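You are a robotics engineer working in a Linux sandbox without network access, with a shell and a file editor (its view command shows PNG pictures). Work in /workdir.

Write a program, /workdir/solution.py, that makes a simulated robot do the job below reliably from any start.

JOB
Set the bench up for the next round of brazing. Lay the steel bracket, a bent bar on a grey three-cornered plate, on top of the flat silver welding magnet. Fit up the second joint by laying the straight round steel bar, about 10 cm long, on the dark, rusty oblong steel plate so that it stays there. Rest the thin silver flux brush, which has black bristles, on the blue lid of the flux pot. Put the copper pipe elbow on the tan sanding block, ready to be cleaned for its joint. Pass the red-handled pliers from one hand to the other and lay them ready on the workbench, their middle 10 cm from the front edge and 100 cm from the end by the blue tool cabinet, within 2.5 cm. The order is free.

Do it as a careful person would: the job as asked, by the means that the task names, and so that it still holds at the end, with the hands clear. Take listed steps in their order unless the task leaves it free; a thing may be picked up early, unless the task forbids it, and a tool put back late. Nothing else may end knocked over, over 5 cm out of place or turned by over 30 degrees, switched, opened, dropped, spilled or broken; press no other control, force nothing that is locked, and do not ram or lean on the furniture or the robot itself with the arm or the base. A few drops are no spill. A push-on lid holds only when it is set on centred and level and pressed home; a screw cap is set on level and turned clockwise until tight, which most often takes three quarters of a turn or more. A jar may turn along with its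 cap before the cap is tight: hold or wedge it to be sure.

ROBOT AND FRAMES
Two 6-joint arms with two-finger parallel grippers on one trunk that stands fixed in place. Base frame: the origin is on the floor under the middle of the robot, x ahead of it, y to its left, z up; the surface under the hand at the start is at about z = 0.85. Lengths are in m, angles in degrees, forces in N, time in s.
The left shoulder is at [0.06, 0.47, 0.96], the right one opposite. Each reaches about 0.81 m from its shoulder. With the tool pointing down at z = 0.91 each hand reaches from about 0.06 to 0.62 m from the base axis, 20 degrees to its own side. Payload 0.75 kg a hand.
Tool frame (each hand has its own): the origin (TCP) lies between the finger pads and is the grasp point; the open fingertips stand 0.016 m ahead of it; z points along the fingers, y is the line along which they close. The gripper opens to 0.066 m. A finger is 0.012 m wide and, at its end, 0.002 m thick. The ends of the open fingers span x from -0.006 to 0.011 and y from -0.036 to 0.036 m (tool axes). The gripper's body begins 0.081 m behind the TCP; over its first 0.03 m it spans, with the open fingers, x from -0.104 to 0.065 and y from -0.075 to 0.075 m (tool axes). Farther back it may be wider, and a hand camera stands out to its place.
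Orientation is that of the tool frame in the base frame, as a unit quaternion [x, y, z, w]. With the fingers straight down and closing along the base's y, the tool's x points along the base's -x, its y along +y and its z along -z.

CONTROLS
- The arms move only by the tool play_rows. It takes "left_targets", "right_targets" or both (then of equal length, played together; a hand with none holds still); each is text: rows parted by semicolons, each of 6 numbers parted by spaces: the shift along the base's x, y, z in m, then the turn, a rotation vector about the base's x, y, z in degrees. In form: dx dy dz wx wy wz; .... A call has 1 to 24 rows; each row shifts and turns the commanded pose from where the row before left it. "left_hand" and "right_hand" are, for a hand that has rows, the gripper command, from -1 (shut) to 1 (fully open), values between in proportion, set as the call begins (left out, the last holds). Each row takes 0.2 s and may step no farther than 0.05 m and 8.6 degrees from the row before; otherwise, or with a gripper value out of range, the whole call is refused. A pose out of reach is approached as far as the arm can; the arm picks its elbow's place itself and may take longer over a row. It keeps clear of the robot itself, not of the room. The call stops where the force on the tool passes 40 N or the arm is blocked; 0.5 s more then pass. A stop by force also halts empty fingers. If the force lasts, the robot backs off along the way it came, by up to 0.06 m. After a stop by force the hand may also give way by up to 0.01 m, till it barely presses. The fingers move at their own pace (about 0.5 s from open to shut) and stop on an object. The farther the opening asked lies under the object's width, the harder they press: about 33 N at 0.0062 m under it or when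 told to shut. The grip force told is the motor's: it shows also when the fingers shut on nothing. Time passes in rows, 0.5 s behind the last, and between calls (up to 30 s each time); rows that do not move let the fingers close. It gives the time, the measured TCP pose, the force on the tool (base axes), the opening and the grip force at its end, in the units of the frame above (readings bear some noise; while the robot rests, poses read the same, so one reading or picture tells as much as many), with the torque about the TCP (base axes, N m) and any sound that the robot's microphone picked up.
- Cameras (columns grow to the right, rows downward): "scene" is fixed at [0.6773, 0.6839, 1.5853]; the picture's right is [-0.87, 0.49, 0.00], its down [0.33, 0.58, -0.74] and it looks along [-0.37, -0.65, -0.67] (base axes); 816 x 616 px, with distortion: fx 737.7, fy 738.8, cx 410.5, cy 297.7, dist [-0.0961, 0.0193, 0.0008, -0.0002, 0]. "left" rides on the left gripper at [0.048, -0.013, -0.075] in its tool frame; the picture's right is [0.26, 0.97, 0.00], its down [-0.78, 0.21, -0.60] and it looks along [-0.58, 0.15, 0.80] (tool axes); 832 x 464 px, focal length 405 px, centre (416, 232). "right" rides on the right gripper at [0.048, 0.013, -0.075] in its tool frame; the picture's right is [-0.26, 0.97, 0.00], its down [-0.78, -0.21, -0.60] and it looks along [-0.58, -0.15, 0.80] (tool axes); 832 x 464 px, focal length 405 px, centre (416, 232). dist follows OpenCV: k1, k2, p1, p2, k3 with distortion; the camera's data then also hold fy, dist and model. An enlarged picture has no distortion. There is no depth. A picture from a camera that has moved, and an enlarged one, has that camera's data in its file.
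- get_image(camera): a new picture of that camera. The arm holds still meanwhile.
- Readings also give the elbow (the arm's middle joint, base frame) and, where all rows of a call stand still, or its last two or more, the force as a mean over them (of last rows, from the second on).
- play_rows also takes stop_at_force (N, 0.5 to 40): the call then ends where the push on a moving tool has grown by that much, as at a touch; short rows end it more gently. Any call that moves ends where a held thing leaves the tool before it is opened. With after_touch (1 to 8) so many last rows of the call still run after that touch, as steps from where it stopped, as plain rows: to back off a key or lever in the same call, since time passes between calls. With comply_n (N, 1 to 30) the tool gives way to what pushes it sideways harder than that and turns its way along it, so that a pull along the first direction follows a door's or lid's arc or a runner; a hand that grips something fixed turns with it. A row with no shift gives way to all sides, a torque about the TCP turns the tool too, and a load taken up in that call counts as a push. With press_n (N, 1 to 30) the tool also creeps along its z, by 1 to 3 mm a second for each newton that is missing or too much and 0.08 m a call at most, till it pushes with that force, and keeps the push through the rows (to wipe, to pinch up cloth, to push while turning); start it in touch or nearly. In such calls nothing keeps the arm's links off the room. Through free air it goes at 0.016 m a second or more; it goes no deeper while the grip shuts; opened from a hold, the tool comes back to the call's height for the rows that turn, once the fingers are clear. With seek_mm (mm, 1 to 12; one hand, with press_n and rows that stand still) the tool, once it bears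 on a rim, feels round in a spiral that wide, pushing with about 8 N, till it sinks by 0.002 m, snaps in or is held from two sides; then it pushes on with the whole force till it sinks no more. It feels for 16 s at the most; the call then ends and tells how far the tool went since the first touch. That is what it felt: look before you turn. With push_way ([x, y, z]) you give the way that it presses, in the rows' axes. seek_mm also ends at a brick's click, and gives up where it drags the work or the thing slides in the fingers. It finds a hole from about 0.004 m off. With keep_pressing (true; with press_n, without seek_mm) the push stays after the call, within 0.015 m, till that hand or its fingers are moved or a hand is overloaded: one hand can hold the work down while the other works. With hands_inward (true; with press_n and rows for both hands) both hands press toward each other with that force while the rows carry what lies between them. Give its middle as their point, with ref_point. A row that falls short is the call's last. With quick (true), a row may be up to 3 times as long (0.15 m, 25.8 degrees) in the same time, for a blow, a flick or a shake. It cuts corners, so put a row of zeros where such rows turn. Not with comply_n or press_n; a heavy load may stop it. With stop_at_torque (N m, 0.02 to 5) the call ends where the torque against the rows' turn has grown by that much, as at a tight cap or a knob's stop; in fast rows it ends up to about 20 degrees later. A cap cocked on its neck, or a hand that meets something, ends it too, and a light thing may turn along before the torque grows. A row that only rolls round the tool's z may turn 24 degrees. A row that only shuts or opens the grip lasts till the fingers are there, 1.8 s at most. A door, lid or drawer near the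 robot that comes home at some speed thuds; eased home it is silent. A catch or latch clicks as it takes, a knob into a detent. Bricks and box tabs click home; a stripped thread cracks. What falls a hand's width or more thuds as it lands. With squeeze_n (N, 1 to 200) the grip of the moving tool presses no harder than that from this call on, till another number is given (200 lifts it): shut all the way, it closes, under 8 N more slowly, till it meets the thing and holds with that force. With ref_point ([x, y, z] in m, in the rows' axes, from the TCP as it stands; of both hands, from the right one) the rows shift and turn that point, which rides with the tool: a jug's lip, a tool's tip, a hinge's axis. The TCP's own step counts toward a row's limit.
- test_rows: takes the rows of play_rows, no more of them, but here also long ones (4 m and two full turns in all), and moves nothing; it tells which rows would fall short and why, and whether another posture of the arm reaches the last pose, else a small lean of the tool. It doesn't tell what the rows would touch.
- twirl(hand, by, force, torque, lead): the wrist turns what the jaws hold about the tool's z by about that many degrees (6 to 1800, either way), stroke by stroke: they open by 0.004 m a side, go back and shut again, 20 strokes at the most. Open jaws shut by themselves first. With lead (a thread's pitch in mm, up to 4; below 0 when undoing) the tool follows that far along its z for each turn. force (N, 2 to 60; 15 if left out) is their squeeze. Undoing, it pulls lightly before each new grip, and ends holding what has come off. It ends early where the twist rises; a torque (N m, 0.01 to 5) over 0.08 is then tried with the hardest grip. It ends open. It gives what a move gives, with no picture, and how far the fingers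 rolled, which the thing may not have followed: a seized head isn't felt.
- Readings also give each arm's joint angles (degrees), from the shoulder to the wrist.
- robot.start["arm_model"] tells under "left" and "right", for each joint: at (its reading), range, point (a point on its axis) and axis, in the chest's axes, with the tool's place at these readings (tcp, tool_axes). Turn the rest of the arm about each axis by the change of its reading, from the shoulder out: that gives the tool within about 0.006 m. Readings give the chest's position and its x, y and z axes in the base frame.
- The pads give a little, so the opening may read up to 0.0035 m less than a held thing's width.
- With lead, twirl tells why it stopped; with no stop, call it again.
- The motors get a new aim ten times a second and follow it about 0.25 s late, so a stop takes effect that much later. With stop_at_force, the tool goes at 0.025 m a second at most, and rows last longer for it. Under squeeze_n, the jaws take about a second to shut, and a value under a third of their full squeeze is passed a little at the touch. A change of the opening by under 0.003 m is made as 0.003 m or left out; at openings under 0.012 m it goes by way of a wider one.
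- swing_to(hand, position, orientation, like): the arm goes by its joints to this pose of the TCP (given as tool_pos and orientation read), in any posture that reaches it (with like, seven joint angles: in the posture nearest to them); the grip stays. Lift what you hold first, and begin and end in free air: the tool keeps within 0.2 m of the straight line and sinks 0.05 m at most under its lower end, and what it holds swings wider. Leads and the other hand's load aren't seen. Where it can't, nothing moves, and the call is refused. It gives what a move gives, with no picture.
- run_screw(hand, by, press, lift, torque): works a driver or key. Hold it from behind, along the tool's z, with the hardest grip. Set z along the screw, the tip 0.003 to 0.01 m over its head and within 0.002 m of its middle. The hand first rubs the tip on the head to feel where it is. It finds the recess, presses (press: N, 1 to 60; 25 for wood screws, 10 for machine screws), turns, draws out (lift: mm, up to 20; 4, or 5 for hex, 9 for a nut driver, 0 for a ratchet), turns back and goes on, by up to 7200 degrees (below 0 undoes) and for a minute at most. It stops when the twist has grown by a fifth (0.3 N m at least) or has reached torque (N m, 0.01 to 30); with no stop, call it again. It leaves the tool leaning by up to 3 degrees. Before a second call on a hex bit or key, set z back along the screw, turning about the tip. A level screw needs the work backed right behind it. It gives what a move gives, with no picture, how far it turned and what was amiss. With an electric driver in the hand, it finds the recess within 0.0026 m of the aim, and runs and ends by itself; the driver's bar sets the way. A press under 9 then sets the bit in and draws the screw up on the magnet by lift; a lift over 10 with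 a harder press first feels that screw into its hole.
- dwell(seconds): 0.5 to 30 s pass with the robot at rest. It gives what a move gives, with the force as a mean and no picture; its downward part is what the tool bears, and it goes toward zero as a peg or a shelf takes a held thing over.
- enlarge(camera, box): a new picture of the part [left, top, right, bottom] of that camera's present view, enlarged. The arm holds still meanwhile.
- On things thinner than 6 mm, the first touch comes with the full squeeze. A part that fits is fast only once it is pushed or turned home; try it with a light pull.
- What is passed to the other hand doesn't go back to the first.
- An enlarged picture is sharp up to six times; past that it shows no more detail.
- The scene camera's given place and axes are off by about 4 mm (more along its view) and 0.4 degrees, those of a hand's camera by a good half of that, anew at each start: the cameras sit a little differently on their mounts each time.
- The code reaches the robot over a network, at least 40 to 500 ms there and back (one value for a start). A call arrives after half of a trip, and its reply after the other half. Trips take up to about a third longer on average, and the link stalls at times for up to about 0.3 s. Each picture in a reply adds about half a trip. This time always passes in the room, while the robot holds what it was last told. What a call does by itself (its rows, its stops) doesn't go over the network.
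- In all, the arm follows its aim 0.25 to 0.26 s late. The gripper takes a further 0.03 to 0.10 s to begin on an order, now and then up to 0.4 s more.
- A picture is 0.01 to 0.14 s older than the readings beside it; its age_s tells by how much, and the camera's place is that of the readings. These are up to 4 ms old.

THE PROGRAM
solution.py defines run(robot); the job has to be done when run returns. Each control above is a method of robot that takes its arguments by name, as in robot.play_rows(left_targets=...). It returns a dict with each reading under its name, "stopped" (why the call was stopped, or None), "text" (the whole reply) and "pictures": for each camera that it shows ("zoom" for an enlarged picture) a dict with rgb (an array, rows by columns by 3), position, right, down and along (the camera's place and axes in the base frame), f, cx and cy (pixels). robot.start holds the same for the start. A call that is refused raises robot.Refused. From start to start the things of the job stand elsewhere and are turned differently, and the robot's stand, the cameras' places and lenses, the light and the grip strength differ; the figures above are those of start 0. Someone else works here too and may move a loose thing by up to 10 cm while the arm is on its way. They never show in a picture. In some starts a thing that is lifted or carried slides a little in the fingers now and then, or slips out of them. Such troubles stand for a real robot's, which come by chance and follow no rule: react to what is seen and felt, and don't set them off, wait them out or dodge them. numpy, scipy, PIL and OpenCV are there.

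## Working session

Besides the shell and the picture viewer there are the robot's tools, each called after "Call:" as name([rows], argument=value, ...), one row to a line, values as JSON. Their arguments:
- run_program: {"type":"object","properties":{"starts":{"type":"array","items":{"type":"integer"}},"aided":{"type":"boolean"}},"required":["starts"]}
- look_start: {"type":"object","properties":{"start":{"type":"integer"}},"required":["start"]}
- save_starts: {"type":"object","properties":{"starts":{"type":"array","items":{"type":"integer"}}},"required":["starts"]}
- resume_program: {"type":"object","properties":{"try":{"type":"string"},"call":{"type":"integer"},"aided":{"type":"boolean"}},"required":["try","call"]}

Start 0 reads:
time: 0.0
left_tool_pos: [0.2627, 0.1228, 1.0749]
left_orientation: [0.0, 1.0, 0.005, -0.004]
left_contact_force: [0.2, -0.4, 0.1]
left_moment: [-0.02, -0.03, -0.01]
left_width: 0.066
left_grasp_force: 0.0
left_joint angles: [59.7, 9.0, 0.0, 75.6, 0.1, 96.1, 59.6]
left_elbow: [0.113, 0.379, 1.247]
right_tool_pos: [0.3461, -0.0708, 1.0242]
right_orientation: [-0.001, 1.0, -0.006, -0.005]
right_contact_force: [0.1, 0.0, -0.8]
right_moment: [0.02, -0.02, 0.01]
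right_width: 0.066
right_grasp_force: 0.1
right_joint angles: [54.3, 28.7, 0.0, 55.8, 0.1, 96.6, 54.2]
right_elbow: [0.1739, -0.3109, 1.1949]
chest position: [0.0001, -0.0002, 0.9601]
chest axes: [[1.0, 0.0, 0.0], [0.0, 1.0, 0.0], [0.0, 0.0, 1.0]]
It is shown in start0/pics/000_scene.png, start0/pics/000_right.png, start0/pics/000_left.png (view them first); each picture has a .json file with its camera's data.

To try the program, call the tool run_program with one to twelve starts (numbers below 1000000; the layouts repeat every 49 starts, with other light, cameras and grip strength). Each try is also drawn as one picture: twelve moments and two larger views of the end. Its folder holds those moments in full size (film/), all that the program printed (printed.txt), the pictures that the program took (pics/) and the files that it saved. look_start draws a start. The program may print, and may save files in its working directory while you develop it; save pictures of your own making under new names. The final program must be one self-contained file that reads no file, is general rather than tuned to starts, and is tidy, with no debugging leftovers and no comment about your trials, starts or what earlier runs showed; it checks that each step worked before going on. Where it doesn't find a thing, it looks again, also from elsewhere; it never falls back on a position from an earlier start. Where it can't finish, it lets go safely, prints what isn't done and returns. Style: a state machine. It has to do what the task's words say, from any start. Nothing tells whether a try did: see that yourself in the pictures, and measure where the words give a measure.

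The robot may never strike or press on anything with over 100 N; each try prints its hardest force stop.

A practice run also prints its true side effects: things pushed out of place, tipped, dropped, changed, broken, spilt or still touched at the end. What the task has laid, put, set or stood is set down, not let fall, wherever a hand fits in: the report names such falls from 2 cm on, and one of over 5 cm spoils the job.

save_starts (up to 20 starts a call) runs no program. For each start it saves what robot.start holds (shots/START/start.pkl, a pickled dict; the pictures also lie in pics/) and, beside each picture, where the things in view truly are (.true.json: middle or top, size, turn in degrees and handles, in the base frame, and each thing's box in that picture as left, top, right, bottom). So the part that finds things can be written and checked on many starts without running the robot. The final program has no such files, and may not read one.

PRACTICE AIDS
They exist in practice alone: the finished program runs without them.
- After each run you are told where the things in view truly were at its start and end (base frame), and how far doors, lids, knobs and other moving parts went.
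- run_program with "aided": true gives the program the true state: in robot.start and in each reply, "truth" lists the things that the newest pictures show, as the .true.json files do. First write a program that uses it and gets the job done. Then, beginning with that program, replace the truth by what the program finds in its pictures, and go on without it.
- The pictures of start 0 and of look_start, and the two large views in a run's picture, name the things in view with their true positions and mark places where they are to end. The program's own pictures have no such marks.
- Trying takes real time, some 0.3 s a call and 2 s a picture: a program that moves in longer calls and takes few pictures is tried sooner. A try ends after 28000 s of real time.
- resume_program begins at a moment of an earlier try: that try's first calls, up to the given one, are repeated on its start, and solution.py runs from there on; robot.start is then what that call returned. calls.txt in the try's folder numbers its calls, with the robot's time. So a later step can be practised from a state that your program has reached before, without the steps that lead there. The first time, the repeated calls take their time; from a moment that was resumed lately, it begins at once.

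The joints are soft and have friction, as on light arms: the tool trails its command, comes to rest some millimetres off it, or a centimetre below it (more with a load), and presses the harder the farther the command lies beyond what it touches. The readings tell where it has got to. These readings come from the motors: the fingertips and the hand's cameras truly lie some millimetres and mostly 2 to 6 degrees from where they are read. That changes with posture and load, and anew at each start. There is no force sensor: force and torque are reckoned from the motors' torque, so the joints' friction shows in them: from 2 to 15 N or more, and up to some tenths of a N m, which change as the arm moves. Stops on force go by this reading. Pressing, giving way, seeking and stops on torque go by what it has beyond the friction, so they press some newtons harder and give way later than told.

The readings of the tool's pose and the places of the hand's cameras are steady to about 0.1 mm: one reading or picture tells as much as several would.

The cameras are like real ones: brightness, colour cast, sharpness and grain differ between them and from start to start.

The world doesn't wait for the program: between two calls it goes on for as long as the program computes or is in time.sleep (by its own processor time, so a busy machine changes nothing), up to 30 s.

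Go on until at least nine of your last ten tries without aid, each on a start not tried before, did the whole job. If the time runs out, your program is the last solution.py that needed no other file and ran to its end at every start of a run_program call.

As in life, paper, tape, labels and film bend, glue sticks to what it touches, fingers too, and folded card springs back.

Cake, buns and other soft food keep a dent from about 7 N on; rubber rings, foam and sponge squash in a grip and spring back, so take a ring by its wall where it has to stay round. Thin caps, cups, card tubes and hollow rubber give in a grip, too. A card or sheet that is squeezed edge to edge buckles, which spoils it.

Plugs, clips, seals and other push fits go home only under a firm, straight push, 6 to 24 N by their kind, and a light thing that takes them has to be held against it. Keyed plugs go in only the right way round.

```bash
cd /workdir; ls -laR . | head -50; cat start0/pics/*.json; nproc; free -g; python3 -V; pip list 2>/dev/null
```

```text
.:
total 16
drwxr-xr-x  4 agent agent 4096 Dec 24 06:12 .
drwxr-xr-x 22 root  root  4096 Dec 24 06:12 ..
drwxr-xr-x  2 agent agent 4096 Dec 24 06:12 pics
drwxr-xr-x  3 agent agent 4096 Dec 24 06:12 start0

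./pics:
total 8
drwxr-xr-x 2 agent agent 4096 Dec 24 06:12 .
drwxr-xr-x 4 agent agent 4096 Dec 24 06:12 ..

./start0:
total 12
drwxr-xr-x 3 agent agent 4096 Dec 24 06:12 .
drwxr-xr-x 4 agent agent 4096 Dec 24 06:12 ..
drwxr-xr-x 2 agent agent 4096 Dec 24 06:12 pics

./start0/pics:
total 1660
drwxr-xr-x 2 agent agent   4096 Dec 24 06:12 .
drwxr-xr-x 3 agent agent   4096 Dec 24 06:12 ..
-rw-r--r-- 1 agent agent    196 Jan  1  1970 000_left.json
-rw-r--r-- 1 agent agent 496350 Jan  1  1970 000_left.png
-rw-r--r-- 1 agent agent    199 Jan  1  1970 000_right.json
-rw-r--r-- 1 agent agent 461751 Jan  1  1970 000_right.png
-rw-r--r-- 1 agent agent    274 Jan  1  1970 000_scene.json
-rw-r--r-- 1 agent agent 713299 Jan  1  1970 000_scene.png
{"position": [0.2142, 0.1094, 1.1496], "right": [-0.255, 0.9669, 0.0109], "down": [0.7804, 0.1992, 0.5928], "along": [0.571, 0.1597, -0.8053], "f": 405.2, "cx": 416.0, "cy": 232.0, "age_s": 0.018}{"position": [0.299, -0.0572, 1.0999], "right": [0.2546, 0.9669, -0.0158], "down": [0.7825, -0.1965, 0.5908], "along": [0.5682, -0.1627, -0.8067], "f": 405.2, "cx": 416.0, "cy": 232.0, "age_s": 0.04}{"position": [0.6773, 0.6839, 1.5853], "right": [-0.8706, 0.492, 0.0], "down": [0.3287, 0.5817, -0.744], "along": [-0.366, -0.6478, -0.6681], "f": 737.7, "cx": 410.5, "cy": 297.7, "fy": 738.8, "dist": [-0.0961, 0.0193, 0.0008, -0.0002, 0], "model": "radial", "age_s": 0.046}2
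               total        used        free      shared  buff/cache   available
Mem:               3           0           3           0           0           3
Swap:              0           0           0
Python 3.13.15
```

View /workdir/start0/pics/000_scene.png

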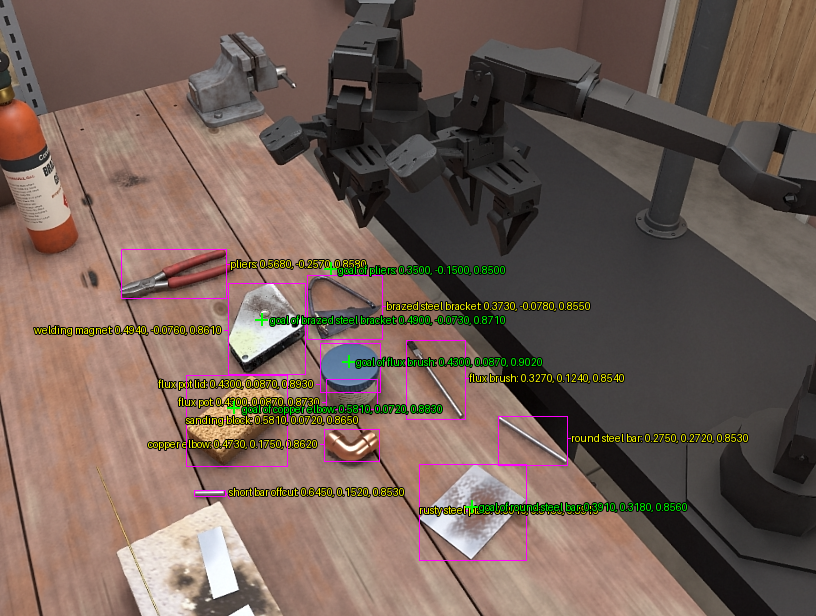

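View /workdir/start0/pics/000_right.png

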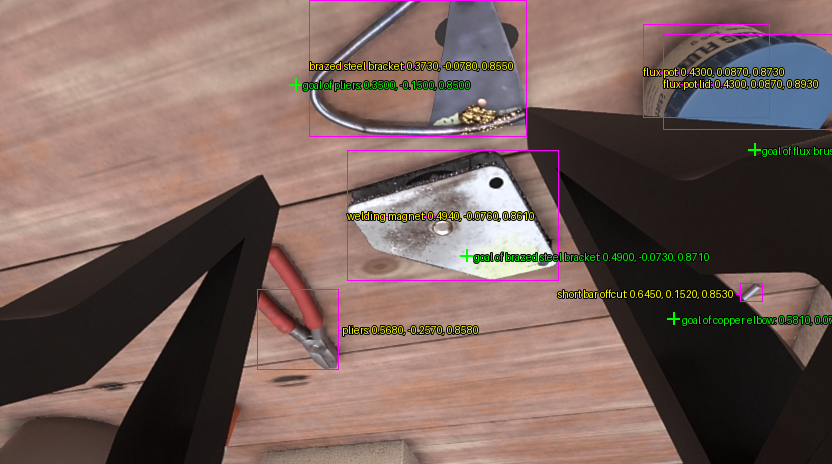

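View /workdir/start0/pics/000_left.png

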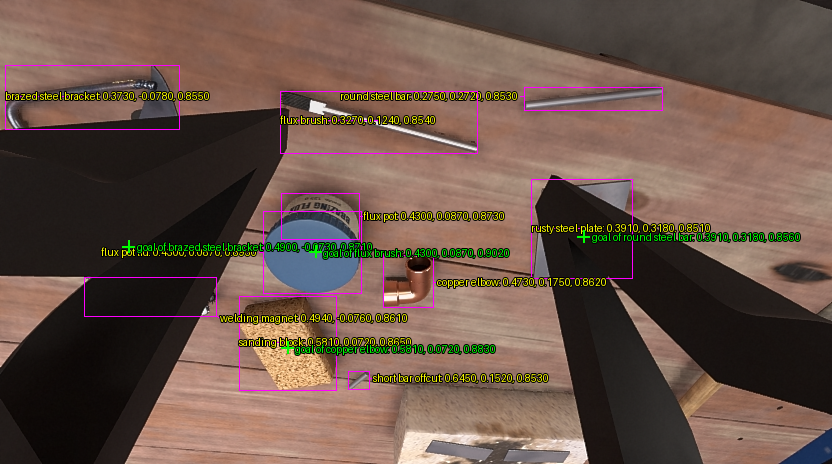

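Call:
save_starts(starts=[0,1,2,3,4,5,6,7,8,9,10,11,12,13,14,15,16,17,18,19])

```text
shots/0: start.pkl, pics/000_scene.true.json, pics/000_right.true.json, pics/000_left.true.json
shots/1: start.pkl, pics/000_scene.true.json, pics/000_right.true.json, pics/000_left.true.json
shots/2: start.pkl, pics/000_scene.true.json, pics/000_right.true.json, pics/000_left.true.json
shots/3: start.pkl, pics/000_scene.true.json, pics/000_right.true.json, pics/000_left.true.json
shots/4: start.pkl, pics/000_scene.true.json, pics/000_right.true.json, pics/000_left.true.json
shots/5: start.pkl, pics/000_scene.true.json, pics/000_right.true.json, pics/000_left.true.json
shots/6: start.pkl, pics/000_scene.true.json, pics/000_right.true.json, pics/000_left.true.json
shots/7: start.pkl, pics/000_scene.true.json, pics/000_right.true.json, pics/000_left.true.json
shots/8: start.pkl, pics/000_scene.true.json, pics/000_right.true.json, pics/000_left.true.json
shots/9: start.pkl, pics/000_scene.true.json, pics/000_right.true.json, pics/000_left.true.json
shots/10: start.pkl, pics/000_scene.true.json, pics/000_right.true.json, pics/000_left.true.json
shots/11: start.pkl, pics/000_scene.true.json, pics/000_right.true.json, pics/000_left.true.json
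shots/12: start.pkl, pics/000_scene.true.json, pics/000_right.true.json, pics/000_left.true.json
shots/13: start.pkl, pics/000_scene.true.json, pics/000_right.true.json, pics/000_left.true.json
shots/14: start.pkl, pics/000_scene.true.json, pics/000_right.true.json, pics/000_left.true.json
shots/15: start.pkl, pics/000_scene.true.json, pics/000_right.true.json, pics/000_left.true.json
shots/16: start.pkl, pics/000_scene.true.json, pics/000_right.true.json, pics/000_left.true.json
shots/17: start.pkl, pics/000_scene.true.json, pics/000_right.true.json, pics/000_left.true.json
shots/18: start.pkl, pics/000_scene.true.json, pics/000_right.true.json, pics/000_left.true.json
shots/19: start.pkl, pics/000_scene.true.json, pics/000_right.true.json, pics/000_left.true.json
```

Call:
save_starts(starts=[20,21,22,23,24,25,26,27,28,29,30,31,32,33,34,35,36,37,38,39])

```text
shots/20: start.pkl, pics/000_scene.true.json, pics/000_right.true.json, pics/000_left.true.json
shots/21: start.pkl, pics/000_scene.true.json, pics/000_right.true.json, pics/000_left.true.json
shots/22: start.pkl, pics/000_scene.true.json, pics/000_right.true.json, pics/000_left.true.json
shots/23: start.pkl, pics/000_scene.true.json, pics/000_right.true.json, pics/000_left.true.json
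shots/24: start.pkl, pics/000_scene.true.json, pics/000_right.true.json, pics/000_left.true.json
shots/25: start.pkl, pics/000_scene.true.json, pics/000_right.true.json, pics/000_left.true.json
shots/26: start.pkl, pics/000_scene.true.json, pics/000_right.true.json, pics/000_left.true.json
shots/27: start.pkl, pics/000_scene.true.json, pics/000_right.true.json, pics/000_left.true.json
shots/28: start.pkl, pics/000_scene.true.json, pics/000_right.true.json, pics/000_left.true.json
shots/29: start.pkl, pics/000_scene.true.json, pics/000_right.true.json, pics/000_left.true.json
shots/30: start.pkl, pics/000_scene.true.json, pics/000_right.true.json, pics/000_left.true.json
shots/31: start.pkl, pics/000_scene.true.json, pics/000_right.true.json, pics/000_left.true.json
shots/32: start.pkl, pics/000_scene.true.json, pics/000_right.true.json, pics/000_left.true.json
shots/33: start.pkl, pics/000_scene.true.json, pics/000_right.true.json, pics/000_left.true.json
shots/34: start.pkl, pics/000_scene.true.json, pics/000_right.true.json, pics/000_left.true.json
shots/35: start.pkl, pics/000_scene.true.json, pics/000_right.true.json, pics/000_left.true.json
shots/36: start.pkl, pics/000_scene.true.json, pics/000_right.true.json, pics/000_left.true.json
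shots/37: start.pkl, pics/000_scene.true.json, pics/000_right.true.json, pics/000_left.true.json
shots/38: start.pkl, pics/000_scene.true.json, pics/000_right.true.json, pics/000_left.true.json
shots/39: start.pkl, pics/000_scene.true.json, pics/000_right.true.json, pics/000_left.true.json
```

```bash
cd /workdir; mkdir -p tools view; cat > tools/montage.py <<'E'
import sys, cv2, numpy as np
def montage(files, cols, w, out, labels=None):
    ims=[]
    for i,f in enumerate(files):
        im=cv2.imread(f) if isinstance(f,str) else f
        h=int(im.shape[0]*w/im.shape[1]); im=cv2.resize(im,(w,h),interpolation=cv2.INTER_AREA)
        cv2.putText(im,str(labels[i]) if labels else (f[-30:] if isinstance(f,str) else str(i)),(4,16),0,0.5,(0,255,255),1)
        ims.append(im)
    H=max(i.shape[0] for i in ims)
    ims=[np.pad(i,((0,H-i.shape[0]),(0,0),(0,0))) for i in ims]
    while len(ims)%cols: ims.append(np.zeros_like(ims[0]))
    cv2.imwrite(out,np.vstack([np.hstack(ims[i:i+cols]) for i in range(0,len(ims),cols)]))
if __name__=='__main__':
    montage(sys.argv[4:],int(sys.argv[2]),int(sys.argv[3]),sys.argv[1])
E
python3 tools/montage.py view/m1.png 3 640 $(for i in 1 2 3 4 5 6 7 8 9; do echo shots/$i/pics/000_scene.png; done)
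python3 - <<'E'
import json,pickle
for s in range(40):
    T={}
    for c in ['scene','left','right']:
        for t in json.load(open(f'shots/{s}/pics/000_{c}.true.json'))['things']: T[t['name']]=t
    d=pickle.load(open(f'shots/{s}/start.pkl','rb'))
    w=T['workbench top']
    p=d['pictures']['scene']
    print(s,w['top'],w['size'],w['yaw'],p['position'],p['along'],p['f'],d['left_tool_pos'],d['right_tool_pos'],d['chest position'][2],len(T))
E
```

```text
0 [0.65, -0.05, 0.85] [1.76, 0.76] -90.0 [0.6773 0.6839 1.5853] [-0.366  -0.6478 -0.6681] 737.7 [0.2627, 0.1228, 1.0749] [0.3461, -0.0708, 1.0242] 0.9601 13
1 [0.6, -0.1, 0.85] [1.76, 0.76] -90.0 [ 0.8808 -0.5244  1.4394] [-0.589   0.556  -0.5865] 628.3 [0.3107, 0.1712, 1.0562] [0.3397, -0.0984, 1.0253] 0.96 15
2 [0.6, -0.05, 0.85] [1.76, 0.76] -90.0 [0.6161 0.7719 1.4152] [-0.4326 -0.7027 -0.5649] 669.0 [0.3392, 0.2449, 1.0521] [0.3439, -0.0832, 1.0245] 0.96 15
3 [0.6, -0.15, 0.85] [1.76, 0.76] -90.0 [0.9044 0.0573 1.6415] [-0.639  -0.1909 -0.7452] 716.1 [0.2903, 0.0039, 1.048] [0.3575, -0.2803, 1.1092] 0.9599 15
4 [0.6, -0.1, 0.85] [1.76, 0.76] -90.0 [0.9081 0.0649 1.5688] [-0.6918 -0.2267 -0.6856] 756.0 [0.3497, 0.0553, 1.0238] [0.3811, -0.2662, 1.054] 0.96 15
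5 [0.6, -0.1, 0.85] [1.76, 0.76] -90.0 [0.7587 0.522  1.6003] [-0.4324 -0.5502 -0.7143] 640.0 [0.3258, 0.1391, 1.0262] [0.328, -0.1339, 1.0268] 0.9599 15
6 [0.65, 0.05, 0.85] [1.76, 0.76] -90.0 [0.5543 0.9952 1.9261] [-0.0951 -0.6621 -0.7434] 773.9 [0.302, 0.1862, 1.0885] [0.2829, -0.0652, 1.087] 0.96 12
7 [0.6, -0.1, 0.85] [1.76, 0.76] -90.0 [ 0.8008 -0.3637  1.6894] [-0.4678  0.3657 -0.8046] 558.1 [0.4326, 0.2995, 1.0258] [0.2743, -0.0947, 1.078] 0.96 15
8 [0.6, 0.0, 0.85] [1.76, 0.76] -90.0 [ 0.8454 -0.3543  1.6783] [-0.4608  0.3864 -0.799 ] 530.3 [0.3174, 0.1577, 1.0267] [0.3389, -0.1005, 1.025] 0.96 16
9 [0.65, -0.1, 0.85] [1.76, 0.76] -90.0 [0.8364 0.2118 1.6861] [-0.4867 -0.362  -0.795 ] 715.6 [0.3346, 0.1159, 1.0256] [0.2913, -0.2014, 1.1235] 0.96 15
10 [0.6, 0.0, 0.85] [1.76, 0.76] -90.0 [ 0.8313 -0.3313  1.7654] [-0.4043  0.33   -0.853 ] 521.0 [0.3096, 0.1727, 1.0873] [0.275, -0.092, 1.0894] 0.9602 12
11 [0.6, -0.1, 0.85] [1.76, 0.76] -90.0 [ 0.7775 -0.2512  1.6365] [-0.4844  0.3314 -0.8097] 565.9 [0.3229, 0.1458, 1.0581] [0.3271, -0.136, 1.0265] 0.96 15
12 [0.6, -0.15, 0.85] [1.76, 0.76] -90.0 [0.848  0.5479 1.4939] [-0.4563 -0.6541 -0.6033] 712.7 [0.3359, 0.1122, 1.0259] [0.3316, -0.255, 1.0829] 0.9601 15
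13 [0.6, 0.0, 0.85] [1.76, 0.76] -90.0 [0.5477 0.6298 1.755 ] [-0.1215 -0.5468 -0.8284] 647.8 [0.3092, 0.1734, 1.071] [0.2684, -0.1106, 1.0849] 0.96 12
14 [0.6, -0.1, 0.85] [1.76, 0.76] -90.0 [ 0.8348 -0.2582  1.6938] [-0.5966  0.1939 -0.7788] 654.5 [0.2758, 0.0905, 1.0718] [0.3386, -0.246, 1.105] 0.9599 15
15 [0.6, -0.1, 0.85] [1.76, 0.76] -90.0 [ 0.9115 -0.3112  1.5111] [-0.6197  0.3351 -0.7097] 666.0 [0.2702, 0.1056, 1.0601] [0.3203, -0.1507, 1.0262] 0.96 12
16 [0.6, -0.15, 0.85] [1.76, 0.76] -90.0 [ 0.3578 -0.7946  1.5557] [-0.0893  0.7209 -0.6872] 607.3 [0.3534, 0.0134, 1.0227] [0.2722, -0.2261, 1.1508] 0.9601 15
17 [0.6, 0.0, 0.85] [1.76, 0.76] -90.0 [ 0.9113 -0.0492  1.7553] [-0.5445  0.0734 -0.8356] 656.5 [0.3673, 0.2001, 1.0257] [0.3412, -0.0933, 1.0254] 0.96 14
18 [0.65, -0.05, 0.85] [1.76, 0.76] -90.0 [0.8932 0.2023 1.7286] [-0.5685 -0.2294 -0.7901] 686.9 [0.3305, 0.1274, 1.0478] [0.3196, -0.1529, 1.067] 0.96 15
19 [0.6, 0.0, 0.85] [1.76, 0.76] -90.0 [0.9109 0.1002 1.758 ] [-0.5524 -0.0627 -0.8312] 655.0 [0.3533, 0.2232, 1.0258] [0.2863, -0.0459, 1.0881] 0.9601 14
20 [0.6, -0.1, 0.85] [1.76, 0.76] -90.0 [ 0.7594 -0.7613  1.517 ] [-0.4241  0.6179 -0.6621] 570.0 [0.3449, 0.0823, 1.0256] [0.3462, -0.235, 1.0936] 0.9599 15
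21 [0.6, 0.0, 0.85] [1.76, 0.76] -90.0 [0.8685 0.5416 1.6173] [-0.4556 -0.5325 -0.7133] 617.9 [0.3128, 0.1663, 1.0757] [0.3297, -0.1295, 1.0263] 0.9602 16
22 [0.6, 0.0, 0.85] [1.76, 0.76] -90.0 [0.6901 0.8271 1.5341] [-0.2705 -0.7331 -0.624 ] 680.0 [0.3093, 0.1739, 1.0983] [0.332, -0.1227, 1.0249] 0.96 14
23 [0.6, 0.0, 0.85] [1.76, 0.76] -90.0 [0.7916 0.6168 1.4996] [-0.5014 -0.554  -0.6646] 598.2 [0.3072, 0.1775, 1.1082] [0.344, -0.0838, 1.025] 0.96 13
24 [0.6, 0.0, 0.85] [1.76, 0.76] -90.0 [0.6875 0.6599 1.6103] [-0.3585 -0.5964 -0.7182] 672.8 [0.2978, 0.1924, 1.1381] [0.3339, -0.1164, 1.0256] 0.9599 14
25 [0.65, -0.05, 0.85] [1.76, 0.76] -90.0 [ 0.7204 -0.6155  1.5208] [-0.3905  0.6247 -0.6762] 583.8 [0.3119, 0.1672, 1.0528] [0.2749, -0.0921, 1.0649] 0.9601 14
26 [0.6, -0.1, 0.85] [1.76, 0.76] -90.0 [0.8018 0.5574 1.5815] [-0.508  -0.5726 -0.6435] 644.1 [0.2722, 0.101, 1.0751] [0.3081, -0.1752, 1.1158] 0.9599 14
27 [0.6, 0.0, 0.85] [1.76, 0.76] -90.0 [ 0.8761 -0.2257  1.7996] [-0.373   0.2172 -0.902 ] 602.5 [0.37, 0.1947, 1.0254] [0.2804, -0.0746, 1.0892] 0.96 13
28 [0.65, -0.1, 0.85] [1.76, 0.76] -90.0 [ 0.7562 -0.4865  1.7545] [-0.3502  0.3554 -0.8666] 552.5 [0.3422, 0.0932, 1.0247] [0.2899, -0.2045, 1.1104] 0.9599 15
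29 [0.6, -0.1, 0.85] [1.76, 0.76] -90.0 [ 0.8963 -0.6369  1.4707] [-0.5595  0.5463 -0.6233] 600.6 [0.3487, 0.0618, 1.0249] [0.357, -0.2185, 1.0615] 0.9598 15
30 [0.65, -0.1, 0.85] [1.76, 0.76] -90.0 [0.9558 0.1701 1.6844] [-0.5744 -0.2443 -0.7813] 627.3 [0.3326, 0.1226, 1.0259] [0.3917, -0.2144, 1.0261] 0.9599 16
31 [0.6, 0.0, 0.85] [1.76, 0.76] -90.0 [0.7452 0.5635 1.7899] [-0.2992 -0.4945 -0.8161] 639.5 [0.3027, 0.1844, 1.1308] [0.3414, -0.092, 1.0248] 0.9599 13
32 [0.6, -0.15, 0.85] [1.76, 0.76] -90.0 [ 0.7651 -0.8759  1.9424] [-0.321   0.5615 -0.7627] 718.5 [0.35, 0.0539, 1.0244] [0.3025, -0.2893, 1.126] 0.96 15
33 [0.6, -0.1, 0.85] [1.76, 0.76] -90.0 [ 0.8564 -0.423   1.4651] [-0.6394  0.4664 -0.6113] 732.0 [0.3019, 0.1863, 1.0938] [0.3322, -0.122, 1.0266] 0.96 15
34 [0.6, -0.05, 0.85] [1.76, 0.76] -90.0 [ 0.7432 -0.3813  1.7184] [-0.4322  0.3827 -0.8165] 522.8 [0.2645, 0.1201, 1.0845] [0.28, -0.0761, 1.0707] 0.96 14
35 [0.6, 0.0, 0.85] [1.76, 0.76] -90.0 [0.5916 0.6311 1.7547] [-0.1858 -0.548  -0.8156] 675.8 [0.2644, 0.1196, 1.0722] [0.2786, -0.0808, 1.0699] 0.96 12
36 [0.6, -0.1, 0.85] [1.76, 0.76] -90.0 [ 0.6885 -0.6253  1.6807] [-0.3361  0.4999 -0.7982] 513.5 [0.3339, 0.1185, 1.0505] [0.3599, -0.2128, 1.0558] 0.9598 15
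37 [0.6, -0.1, 0.85] [1.76, 0.76] -90.0 [0.5443 0.4841 1.7898] [-0.225  -0.4927 -0.8406] 655.6 [0.3462, 0.0772, 1.0252] [0.3703, -0.1943, 1.0262] 0.9599 15
38 [0.6, 0.0, 0.85] [1.76, 0.76] -90.0 [0.6298 0.7068 1.6817] [-0.2191 -0.6165 -0.7562] 657.7 [0.2858, 0.2097, 1.1152] [0.3417, -0.0933, 1.0247] 0.96 13
39 [0.6, 0.0, 0.85] [1.76, 0.76] -90.0 [0.5584 0.8074 1.4493] [-0.1575 -0.8086 -0.5668] 748.3 [0.3133, 0.1657, 1.0875] [0.2774, -0.0852, 1.0517] 0.9602 12
```

View /workdir/view/m1.png

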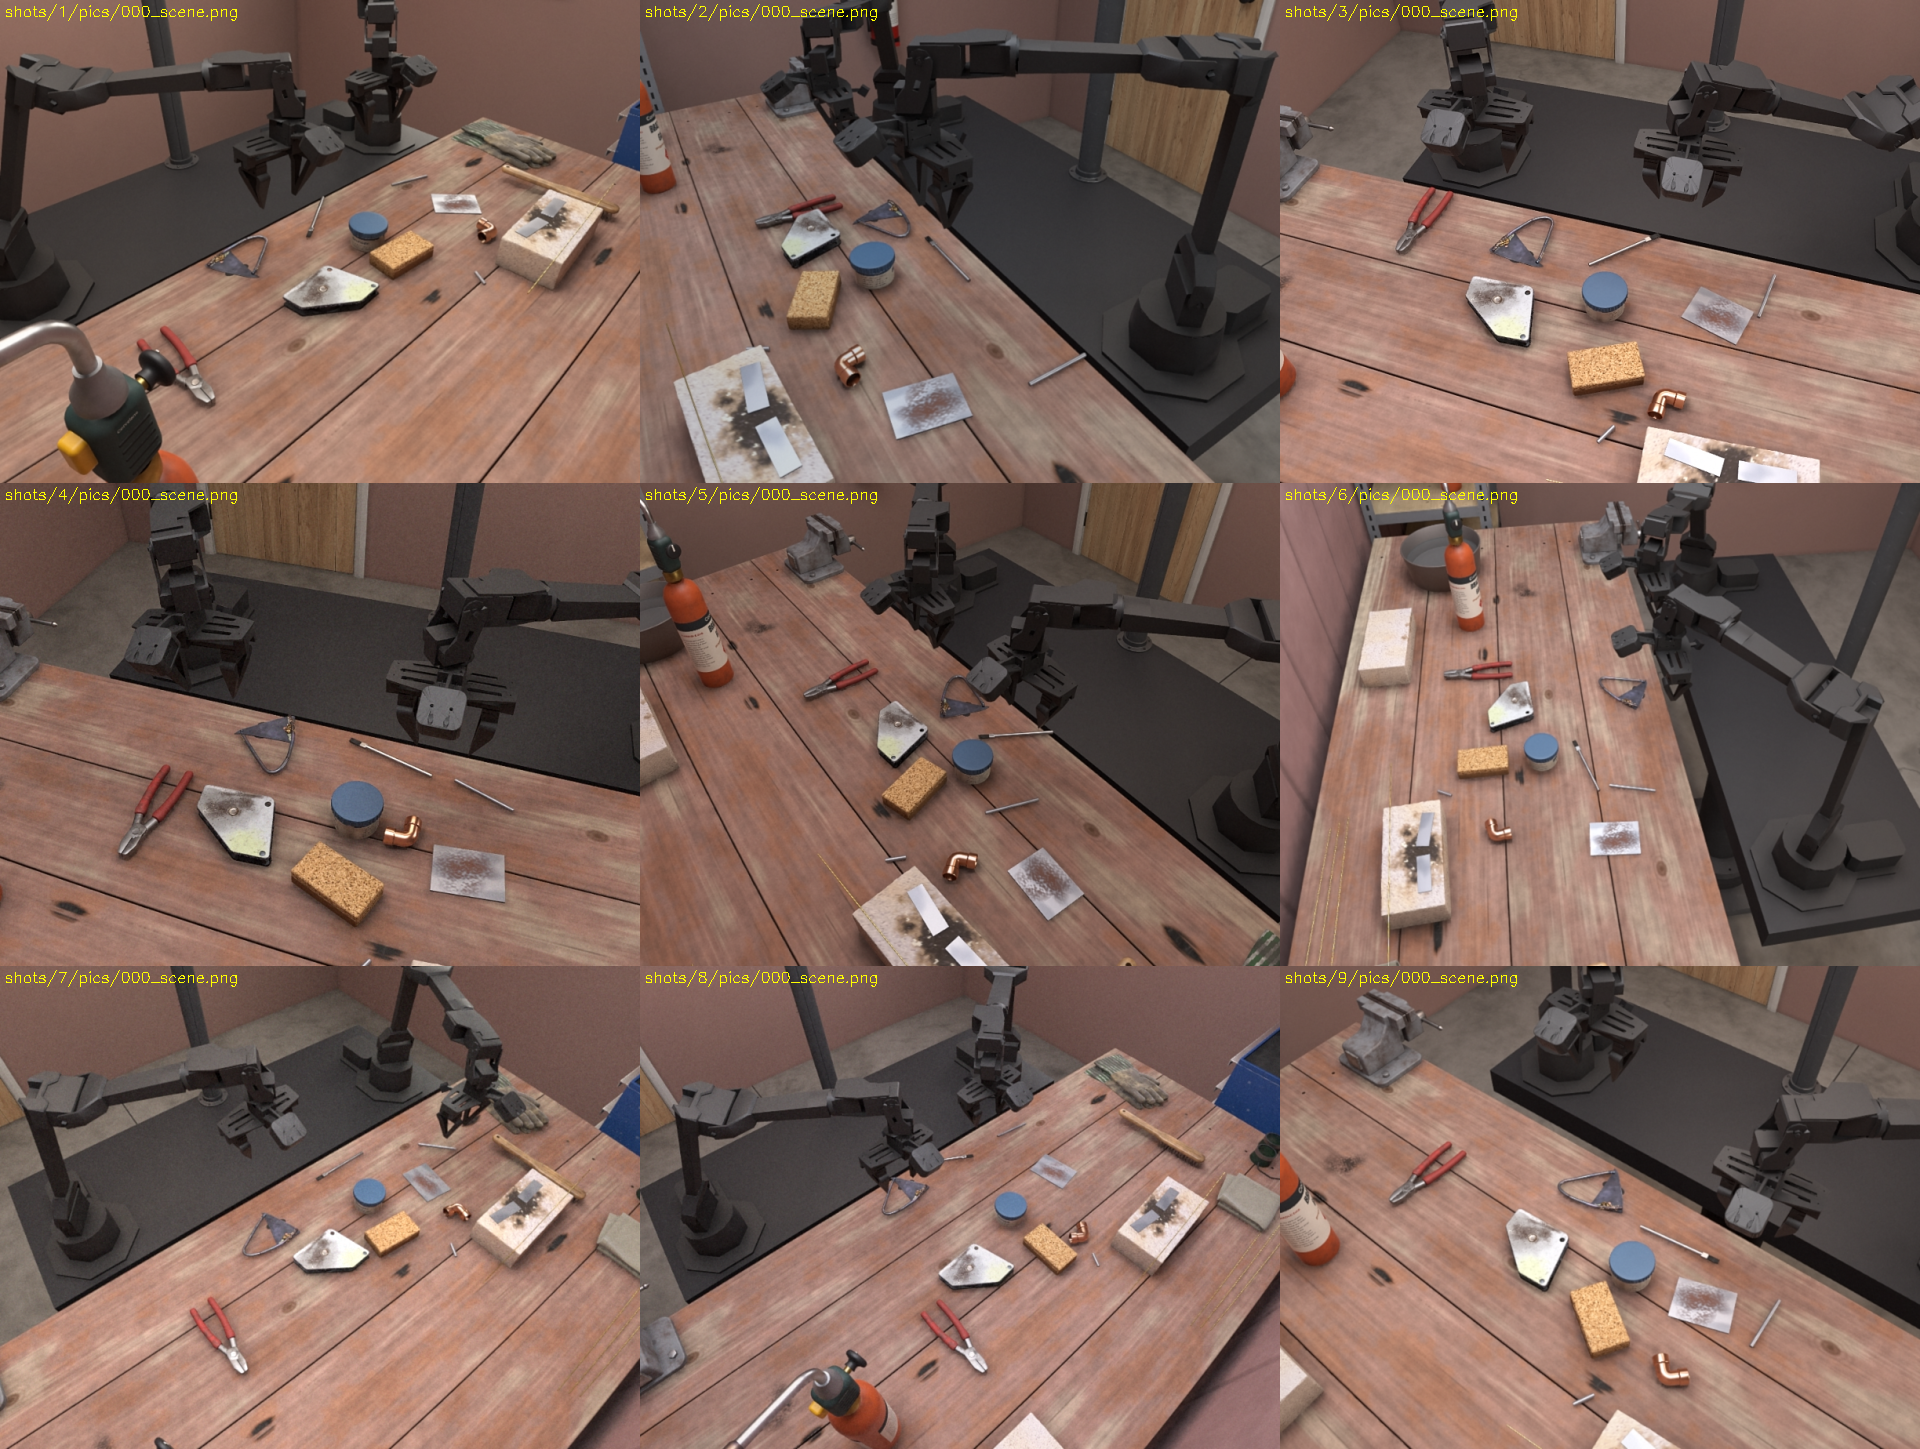

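```bash
cd /workdir; cat > tools/common.py <<'E'
import json,pickle,numpy as np
def truth(s):
    T={}
    for c in ['scene','left','right']:
        for t in json.load(open(f'/workdir/shots/{s}/pics/000_{c}.true.json'))['things']: T[t['name']]=t
    return T
def start(s): return pickle.load(open(f'/workdir/shots/{s}/start.pkl','rb'))
E
cd tools; python3 - <<'E'
from common import *
names={}
for s in range(40):
    T=truth(s); w=T['workbench top']['top']
    for n,t in T.items():
        names.setdefault(n,[]).append((t.get('centre',t.get('top')),t['yaw'],t['size'],w))
for n,v in names.items():
    P=np.array([a[0] for a in v]); W=np.array([a[3] for a in v]); Y=np.array([a[1] for a in v]); S=np.array([a[2] for a in v])
    print(n,len(v),'\n  abs',P.min(0),P.max(0),' rel',(P-W).min(0)[:2].round(3),(P-W).max(0)[:2].round(3),'size',S.min(0),S.max(0)); print('  yaw',np.sort(Y).astype(int).tolist())
E
```

```text
Traceback (most recent call last):
  File "<stdin>", line 6, in <module>
KeyError: 'yaw'
```

Call:
look_start(start=6)

```text
time: 0.0
left_tool_pos: [0.302, 0.1862, 1.0885]
left_orientation: [0.001, 1.0, 0.004, -0.003]
left_contact_force: [0.3, -0.8, 0.0]
left_moment: [-0.02, 0.01, 0.05]
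left_width: 0.0661
left_grasp_force: 0.2
left_joint angles: [49.5, 3.3, 0.0, 80.6, 0.0, 96.7, 49.4]
left_elbow: [0.1099, 0.4121, 1.256]
right_tool_pos: [0.2829, -0.0652, 1.087]
right_orientation: [-0.001, 1.0, -0.003, -0.003]
right_contact_force: [-0.3, 0.1, 1.5]
right_moment: [-0.04, -0.01, 0.01]
right_width: 0.0661
right_grasp_force: 0.1
right_joint angles: [61.1, 23.3, 0.0, 52.3, 0.1, 104.9, 61.0]
right_elbow: [0.144, -0.318, 1.2119]
chest position: [-0.0001, 0.0002, 0.96]
chest axes: [[1.0, -0.0002, 0.0], [0.0002, 1.0, 0.0], [0.0, 0.0, 1.0]]
pictures: runs/003_start6/pics/000_scene.png, runs/003_start6/pics/000_right.png, runs/003_start6/pics/000_left.png
```

```bash
cd /workdir/tools; python3 - <<'E'
from common import *
names={}
for s in range(40):
    T=truth(s); w=T['workbench top']['top']
    for n,t in T.items():
        if 'yaw' not in t: print(s,t); continue
        names.setdefault(n,[]).append((t.get('centre',t.get('top')),t['yaw'],t['size'],w))
for n,v in names.items():
    P=np.array([a[0] for a in v]); W=np.array([a[3] for a in v]); Y=np.array([a[1] for a in v]); S=np.array([a[2] for a in v])
    print(n,len(v),'\n  abs',P.min(0),P.max(0),' rel',(P-W).min(0)[:2].round(3),(P-W).max(0)[:2].round(3),'size',S.min(0),S.max(0)); print('  yaw',np.sort(Y).astype(int).tolist())
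E
```

```text
8 {'name': 'gas knob', 'centre': [0.658, -0.363, 1.18], 'handles': [[0.657, -0.361, 1.18]], 'moves': 'turns', 'axis': [-0.31, 0.95, 0.0], 'pivot': [0.661, -0.374, 1.18], 'now': 0.0, 'shut_open': [0.0, 180.0]}
12 {'name': 'gas knob', 'centre': [0.658, -0.513, 1.18], 'handles': [[0.657, -0.511, 1.18]], 'moves': 'turns', 'axis': [-0.31, 0.95, 0.0], 'pivot': [0.661, -0.524, 1.18], 'now': 0.0, 'shut_open': [0.0, 180.0]}
14 {'name': 'gas knob', 'centre': [0.658, -0.463, 1.18], 'handles': [[0.657, -0.461, 1.18]], 'moves': 'turns', 'axis': [-0.31, 0.95, 0.0], 'pivot': [0.661, -0.474, 1.18], 'now': 0.0, 'shut_open': [0.0, 180.0]}
21 {'name': 'gas knob', 'centre': [0.658, -0.363, 1.18], 'handles': [[0.657, -0.361, 1.18]], 'moves': 'turns', 'axis': [-0.31, 0.95, 0.0], 'pivot': [0.661, -0.374, 1.18], 'now': 0.0, 'shut_open': [0.0, 180.0]}
22 {'name': 'gas knob', 'centre': [0.658, -0.363, 1.18], 'handles': [[0.657, -0.36, 1.18]], 'moves': 'turns', 'axis': [-0.31, 0.95, 0.0], 'pivot': [0.661, -0.373, 1.18], 'now': 0.0, 'shut_open': [0.0, 180.0]}
23 {'name': 'gas knob', 'centre': [0.658, -0.363, 1.18], 'handles': [[0.657, -0.361, 1.18]], 'moves': 'turns', 'axis': [-0.31, 0.95, 0.0], 'pivot': [0.661, -0.374, 1.18], 'now': 0.0, 'shut_open': [0.0, 180.0]}
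24 {'name': 'gas knob', 'centre': [0.658, -0.363, 1.18], 'handles': [[0.657, -0.36, 1.18]], 'moves': 'turns', 'axis': [-0.31, 0.95, 0.0], 'pivot': [0.661, -0.373, 1.18], 'now': 0.0, 'shut_open': [0.0, 180.0]}
30 {'name': 'gas knob', 'centre': [0.708, -0.463, 1.18], 'handles': [[0.707, -0.461, 1.18]], 'moves': 'turns', 'axis': [-0.31, 0.95, 0.0], 'pivot': [0.711, -0.474, 1.18], 'now': 0.0, 'shut_open': [0.0, 180.0]}
31 {'name': 'gas knob', 'centre': [0.658, -0.363, 1.18], 'handles': [[0.657, -0.361, 1.18]], 'moves': 'turns', 'axis': [-0.31, 0.95, 0.0], 'pivot': [0.661, -0.374, 1.18], 'now': 0.0, 'shut_open': [0.0, 180.0]}
36 {'name': 'gas knob', 'centre': [0.658, -0.463, 1.18], 'handles': [[0.657, -0.46, 1.18]], 'moves': 'turns', 'axis': [-0.31, 0.95, 0.0], 'pivot': [0.661, -0.473, 1.18], 'now': 0.0, 'shut_open': [0.0, 180.0]}
38 {'name': 'gas knob', 'centre': [0.658, -0.363, 1.18], 'handles': [[0.657, -0.361, 1.18]], 'moves': 'turns', 'axis': [-0.31, 0.95, 0.0], 'pivot': [0.661, -0.374, 1.18], 'now': 0.0, 'shut_open': [0.0, 180.0]}
brazed steel bracket 40 
  abs [ 0.251 -0.311  0.855] [ 0.441 -0.035  0.855]  rel [-0.349 -0.173] [-0.159  0.015] size [0.129 0.107 0.012] [0.129 0.107 0.012]
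  yaw [-178, -157, -142, -123, -117, -91, -83, -81, -78, -71, -70, -70, -69, -60, -55, -55, -37, -22, -14, -6, -4, -1, 5, 23, 27, 27, 44, 59, 89, 90, 96, 108, 115, 140, 143, 164, 166, 166, 169, 174]
welding magnet top 40 
  abs [ 0.44  -0.258  0.871] [ 0.626 -0.01   0.871]  rel [-0.2   -0.124] [0.026 0.039] size [0.12 0.08] [0.12 0.08]
  yaw [-120, -120, -120, -120, -120, -120, -120, -120, -120, -120, -120, -120, -120, -120, -120, -120, -120, -120, -120, -120, -120, -120, -120, -120, -120, -120, -120, -120, -120, -120, -120, -120, -120, -120, -120, -120, -120, -120, -120, -120]
round steel bar 40 
  abs [0.229 0.052 0.853] [0.503 0.426 0.853]  rel [-0.375  0.152] [-0.097  0.476] size [0.099 0.006 0.006] [0.099 0.006 0.006]
  yaw [-178, -173, -167, -164, -158, -137, -137, -127, -127, -116, -110, -110, -108, -94, -87, -74, -71, -45, -22, -21, -18, -11, 0, 4, 18, 31, 55, 67, 82, 92, 96, 108, 112, 114, 122, 128, 128, 164, 165, 180]
rusty steel plate 40 
  abs [0.337 0.021 0.851] [0.573 0.381 0.851]  rel [-0.263  0.171] [-0.027  0.438] size [0.1   0.075 0.003] [0.1   0.075 0.003]
  yaw [-180, -171, -170, -151, -137, -136, -125, -106, -103, -97, -73, -72, -70, -57, -42, -41, -34, -34, -32, -17, -11, -6, -4, 1, 7, 8, 11, 15, 18, 53, 64, 86, 92, 96, 104, 108, 112, 126, 171, 173]
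flux brush 40 
  abs [ 0.234 -0.09   0.854] [0.466 0.18  0.854]  rel [-0.369 -0.001] [-0.164  0.219] size [0.15  0.01  0.007] [0.15  0.01  0.007]
  yaw [-172, -164, -159, -157, -143, -114, -106, -105, -98, -94, -93, -90, -90, -87, -86, -75, -74, -57, -55, -48, -48, -34, -5, 10, 23, 31, 61, 73, 77, 79, 84, 88, 97, 105, 118, 129, 136, 156, 160, 172]
flux pot lid 40 
  abs [ 0.38  -0.098  0.893] [0.566 0.15  0.893]  rel [-0.26   0.036] [-0.034  0.199] size [0.074 0.074 0.012] [0.074 0.074 0.012]
  yaw [-90, -90, -90, -90, -90, -90, -90, -90, -90, -90, -90, -90, -90, -90, -90, -90, -90, -90, -90, -90, -90, -90, -90, -90, -90, -90, -90, -90, -90, -90, -90, -90, -90, -90, -90, -90, -90, -90, -90, -90]
copper elbow 40 
  abs [0.387 0.023 0.862] [0.691 0.36  0.862]  rel [-0.213  0.123] [0.091 0.362] size [0.048 0.048 0.025] [0.048 0.048 0.025]
  yaw [-153, -143, -134, -126, -93, -86, -84, -75, -73, -69, -63, -62, -54, -52, -48, -46, -46, -40, -17, -8, 8, 10, 34, 43, 45, 47, 55, 69, 80, 82, 84, 91, 98, 106, 127, 138, 143, 170, 170, 174]
sanding block 40 
  abs [ 0.461 -0.102  0.865] [0.696 0.15  0.865]  rel [-0.149 -0.002] [0.096 0.178] size [0.11  0.062 0.03 ] [0.11  0.062 0.03 ]
  yaw [-178, -165, -157, -111, -109, -98, -96, -95, -63, -50, -22, -11, -10, 0, 0, 0, 0, 0, 0, 0, 0, 0, 0, 0, 0, 0, 0, 0, 0, 15, 22, 56, 60, 62, 66, 91, 95, 119, 164, 165]
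pliers 40 
  abs [ 0.293 -0.497  0.858] [ 0.701 -0.154  0.858]  rel [-0.307 -0.379] [ 0.093 -0.116] size [0.173 0.04  0.016] [0.173 0.04  0.016]
  yaw [0, 0, 0, 0, 0, 0, 0, 0, 0, 0, 0, 0, 0, 0, 0, 0, 0, 0, 0, 0, 0, 0, 0, 0, 0, 0, 0, 0, 0, 0, 0, 0, 0, 0, 0, 0, 0, 0, 0, 0]
workbench top 40 
  abs [ 0.6  -0.15  0.85] [0.65 0.05 0.85]  rel [0. 0.] [0. 0.] size [1.76 0.76] [1.76 0.76]
  yaw [-90, -90, -90, -90, -90, -90, -90, -90, -90, -90, -90, -90, -90, -90, -90, -90, -90, -90, -90, -90, -90, -90, -90, -90, -90, -90, -90, -90, -90, -90, -90, -90, -90, -90, -90, -90, -90, -90, -90, -90]
welding magnet 39 
  abs [ 0.444 -0.261  0.861] [ 0.63  -0.013  0.861]  rel [-0.196 -0.127] [0.03  0.025] size [0.138 0.106 0.021] [0.138 0.106 0.021]
  yaw [-90, -90, -90, -90, -90, -90, -90, -90, -90, -90, -90, -90, -90, -90, -90, -90, -90, -90, -90, -90, -90, -90, -90, -90, -90, -90, -90, -90, -90, -90, -90, -90, -90, -90, -90, -90, -90, -90, -90]
flux pot 40 
  abs [ 0.38  -0.098  0.873] [0.566 0.15  0.873]  rel [-0.26   0.036] [-0.034  0.199] size [0.066 0.066 0.046] [0.066 0.066 0.046]
  yaw [-90, -90, -90, -90, -90, -90, -90, -90, -90, -90, -90, -90, -90, -90, -90, -90, -90, -90, -90, -90, -90, -90, -90, -90, -90, -90, -90, -90, -90, -90, -90, -90, -90, -90, -90, -90, -90, -90, -90, -90]
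short bar offcut 29 
  abs [ 0.595 -0.033  0.853] [0.777 0.17  0.853]  rel [-0.045  0.101] [0.177 0.264] size [0.033 0.006 0.006] [0.033 0.006 0.006]
  yaw [-28, -28, -28, -28, -28, -28, -28, -28, -28, -28, -28, -28, -28, -28, -28, -28, -28, -28, -28, -28, -28, -28, -28, -28, -28, -28, -28, -28, -28]
steel strip 27 
  abs [0.615 0.187 0.915] [0.754 0.39  0.915]  rel [-0.025  0.29 ] [0.154 0.484] size [0.075 0.025 0.002] [0.075 0.025 0.002]
  yaw [-96, -96, -96, -96, -96, -96, -85, -85, -85, -85, -85, -85, -85, -85, -85, -85, -85, -85, -85, -85, -85, -85, -85, -85, -85, -85, -85]
fire brick 16 
  abs [0.64  0.142 0.882] [0.702 0.345 0.882]  rel [0.    0.276] [0.102 0.439] size [0.23  0.114 0.064] [0.23  0.114 0.064]
  yaw [-86, -86, -86, -86, -86, -86, -86, -86, -86, -86, -86, -86, -86, -86, -86, -86]
brass brazing rod 1 
  abs [0.682 0.344 0.915] [0.682 0.344 0.915]  rel [0.082 0.444] [0.082 0.444] size [0.457 0.002 0.001] [0.457 0.002 0.001]
  yaw [-86]
gas cylinder 5 
  abs [ 0.67  -0.5    0.988] [ 0.72  -0.4    0.988]  rel [ 0.07 -0.4 ] [ 0.07 -0.4 ] size [0.073 0.073 0.276] [0.073 0.073 0.276]
  yaw [18, 18, 18, 18, 18]
```

View /workdir/runs/003_start6/pics/000_scene.png

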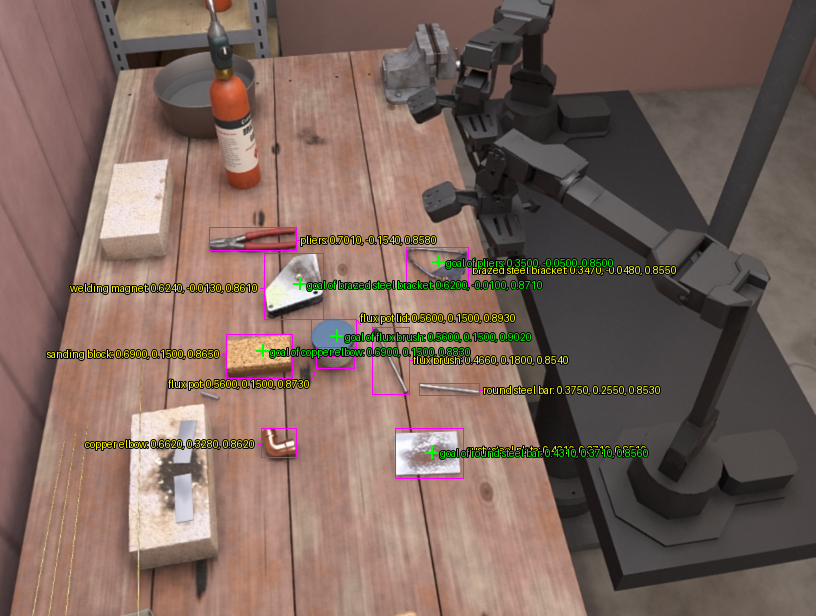

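```bash
cd /workdir; cat > solution.py <<'E'
import numpy as np, pickle, time, os
from scipy.spatial.transform import Rotation as Rot
LOG=[]
def rec(tag,r):
    LOG.append((tag,r)); print('---',tag,'pics',list(r.get('pictures',{}).keys()),'wall',round(time.time()%1000,1)); print(r['text']); return r
def rows(d,w=(0,0,0),n=None):
    d=np.array(d,float);w=np.array(w,float)
    n=n or max(1,int(np.ceil(max(np.linalg.norm(d)/0.04,np.linalg.norm(w)/8))))
    return ';'.join(' '.join('%.5f'%v for v in np.r_[d,w]/n) for _ in range(n))
def run(robot):
    print(os.getcwd(), dir(robot))
    rec('start',robot.start)
    rec('m1',robot.play_rows(left_targets=rows([0,0.3,0.05],n=8),right_targets=rows([0,-0.3,0.1],n=8)))
    rec('img',robot.get_image(camera='scene'))
    rec('z1',robot.enlarge(camera='scene',box=[200,230,420,400]))
    rec('z2',robot.enlarge(camera='scene',box=[300,320,580,570]))
    rec('z3',robot.enlarge(camera='left',box=[300,100,580,300]))
    rec('test',robot.test_rows(left_targets='0.4 0 0 0 0 0'))
    rec('m2',robot.play_rows(left_targets=rows([0.02,-0.15,-0.15])))
    rec('img',robot.get_image(camera='left'))
    rec('m3',robot.play_rows(left_targets=rows([0,0,0]),left_hand=-0.3))
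    rec('img',robot.get_image(camera='left'))
    rec('m4',robot.play_rows(left_targets=rows([0,0,0]),left_hand=-1))
    rec('img',robot.get_image(camera='left'))
    rec('sw',robot.swing_to(hand='right',position=[0.36,-0.09,0.96],orientation=[0,1,0,0]))
    rec('img',robot.get_image(camera='right'))
    rec('dw',robot.dwell(seconds=1))
    pickle.dump(LOG,open('log.pkl','wb'))
E
```

```text
(no output)
```

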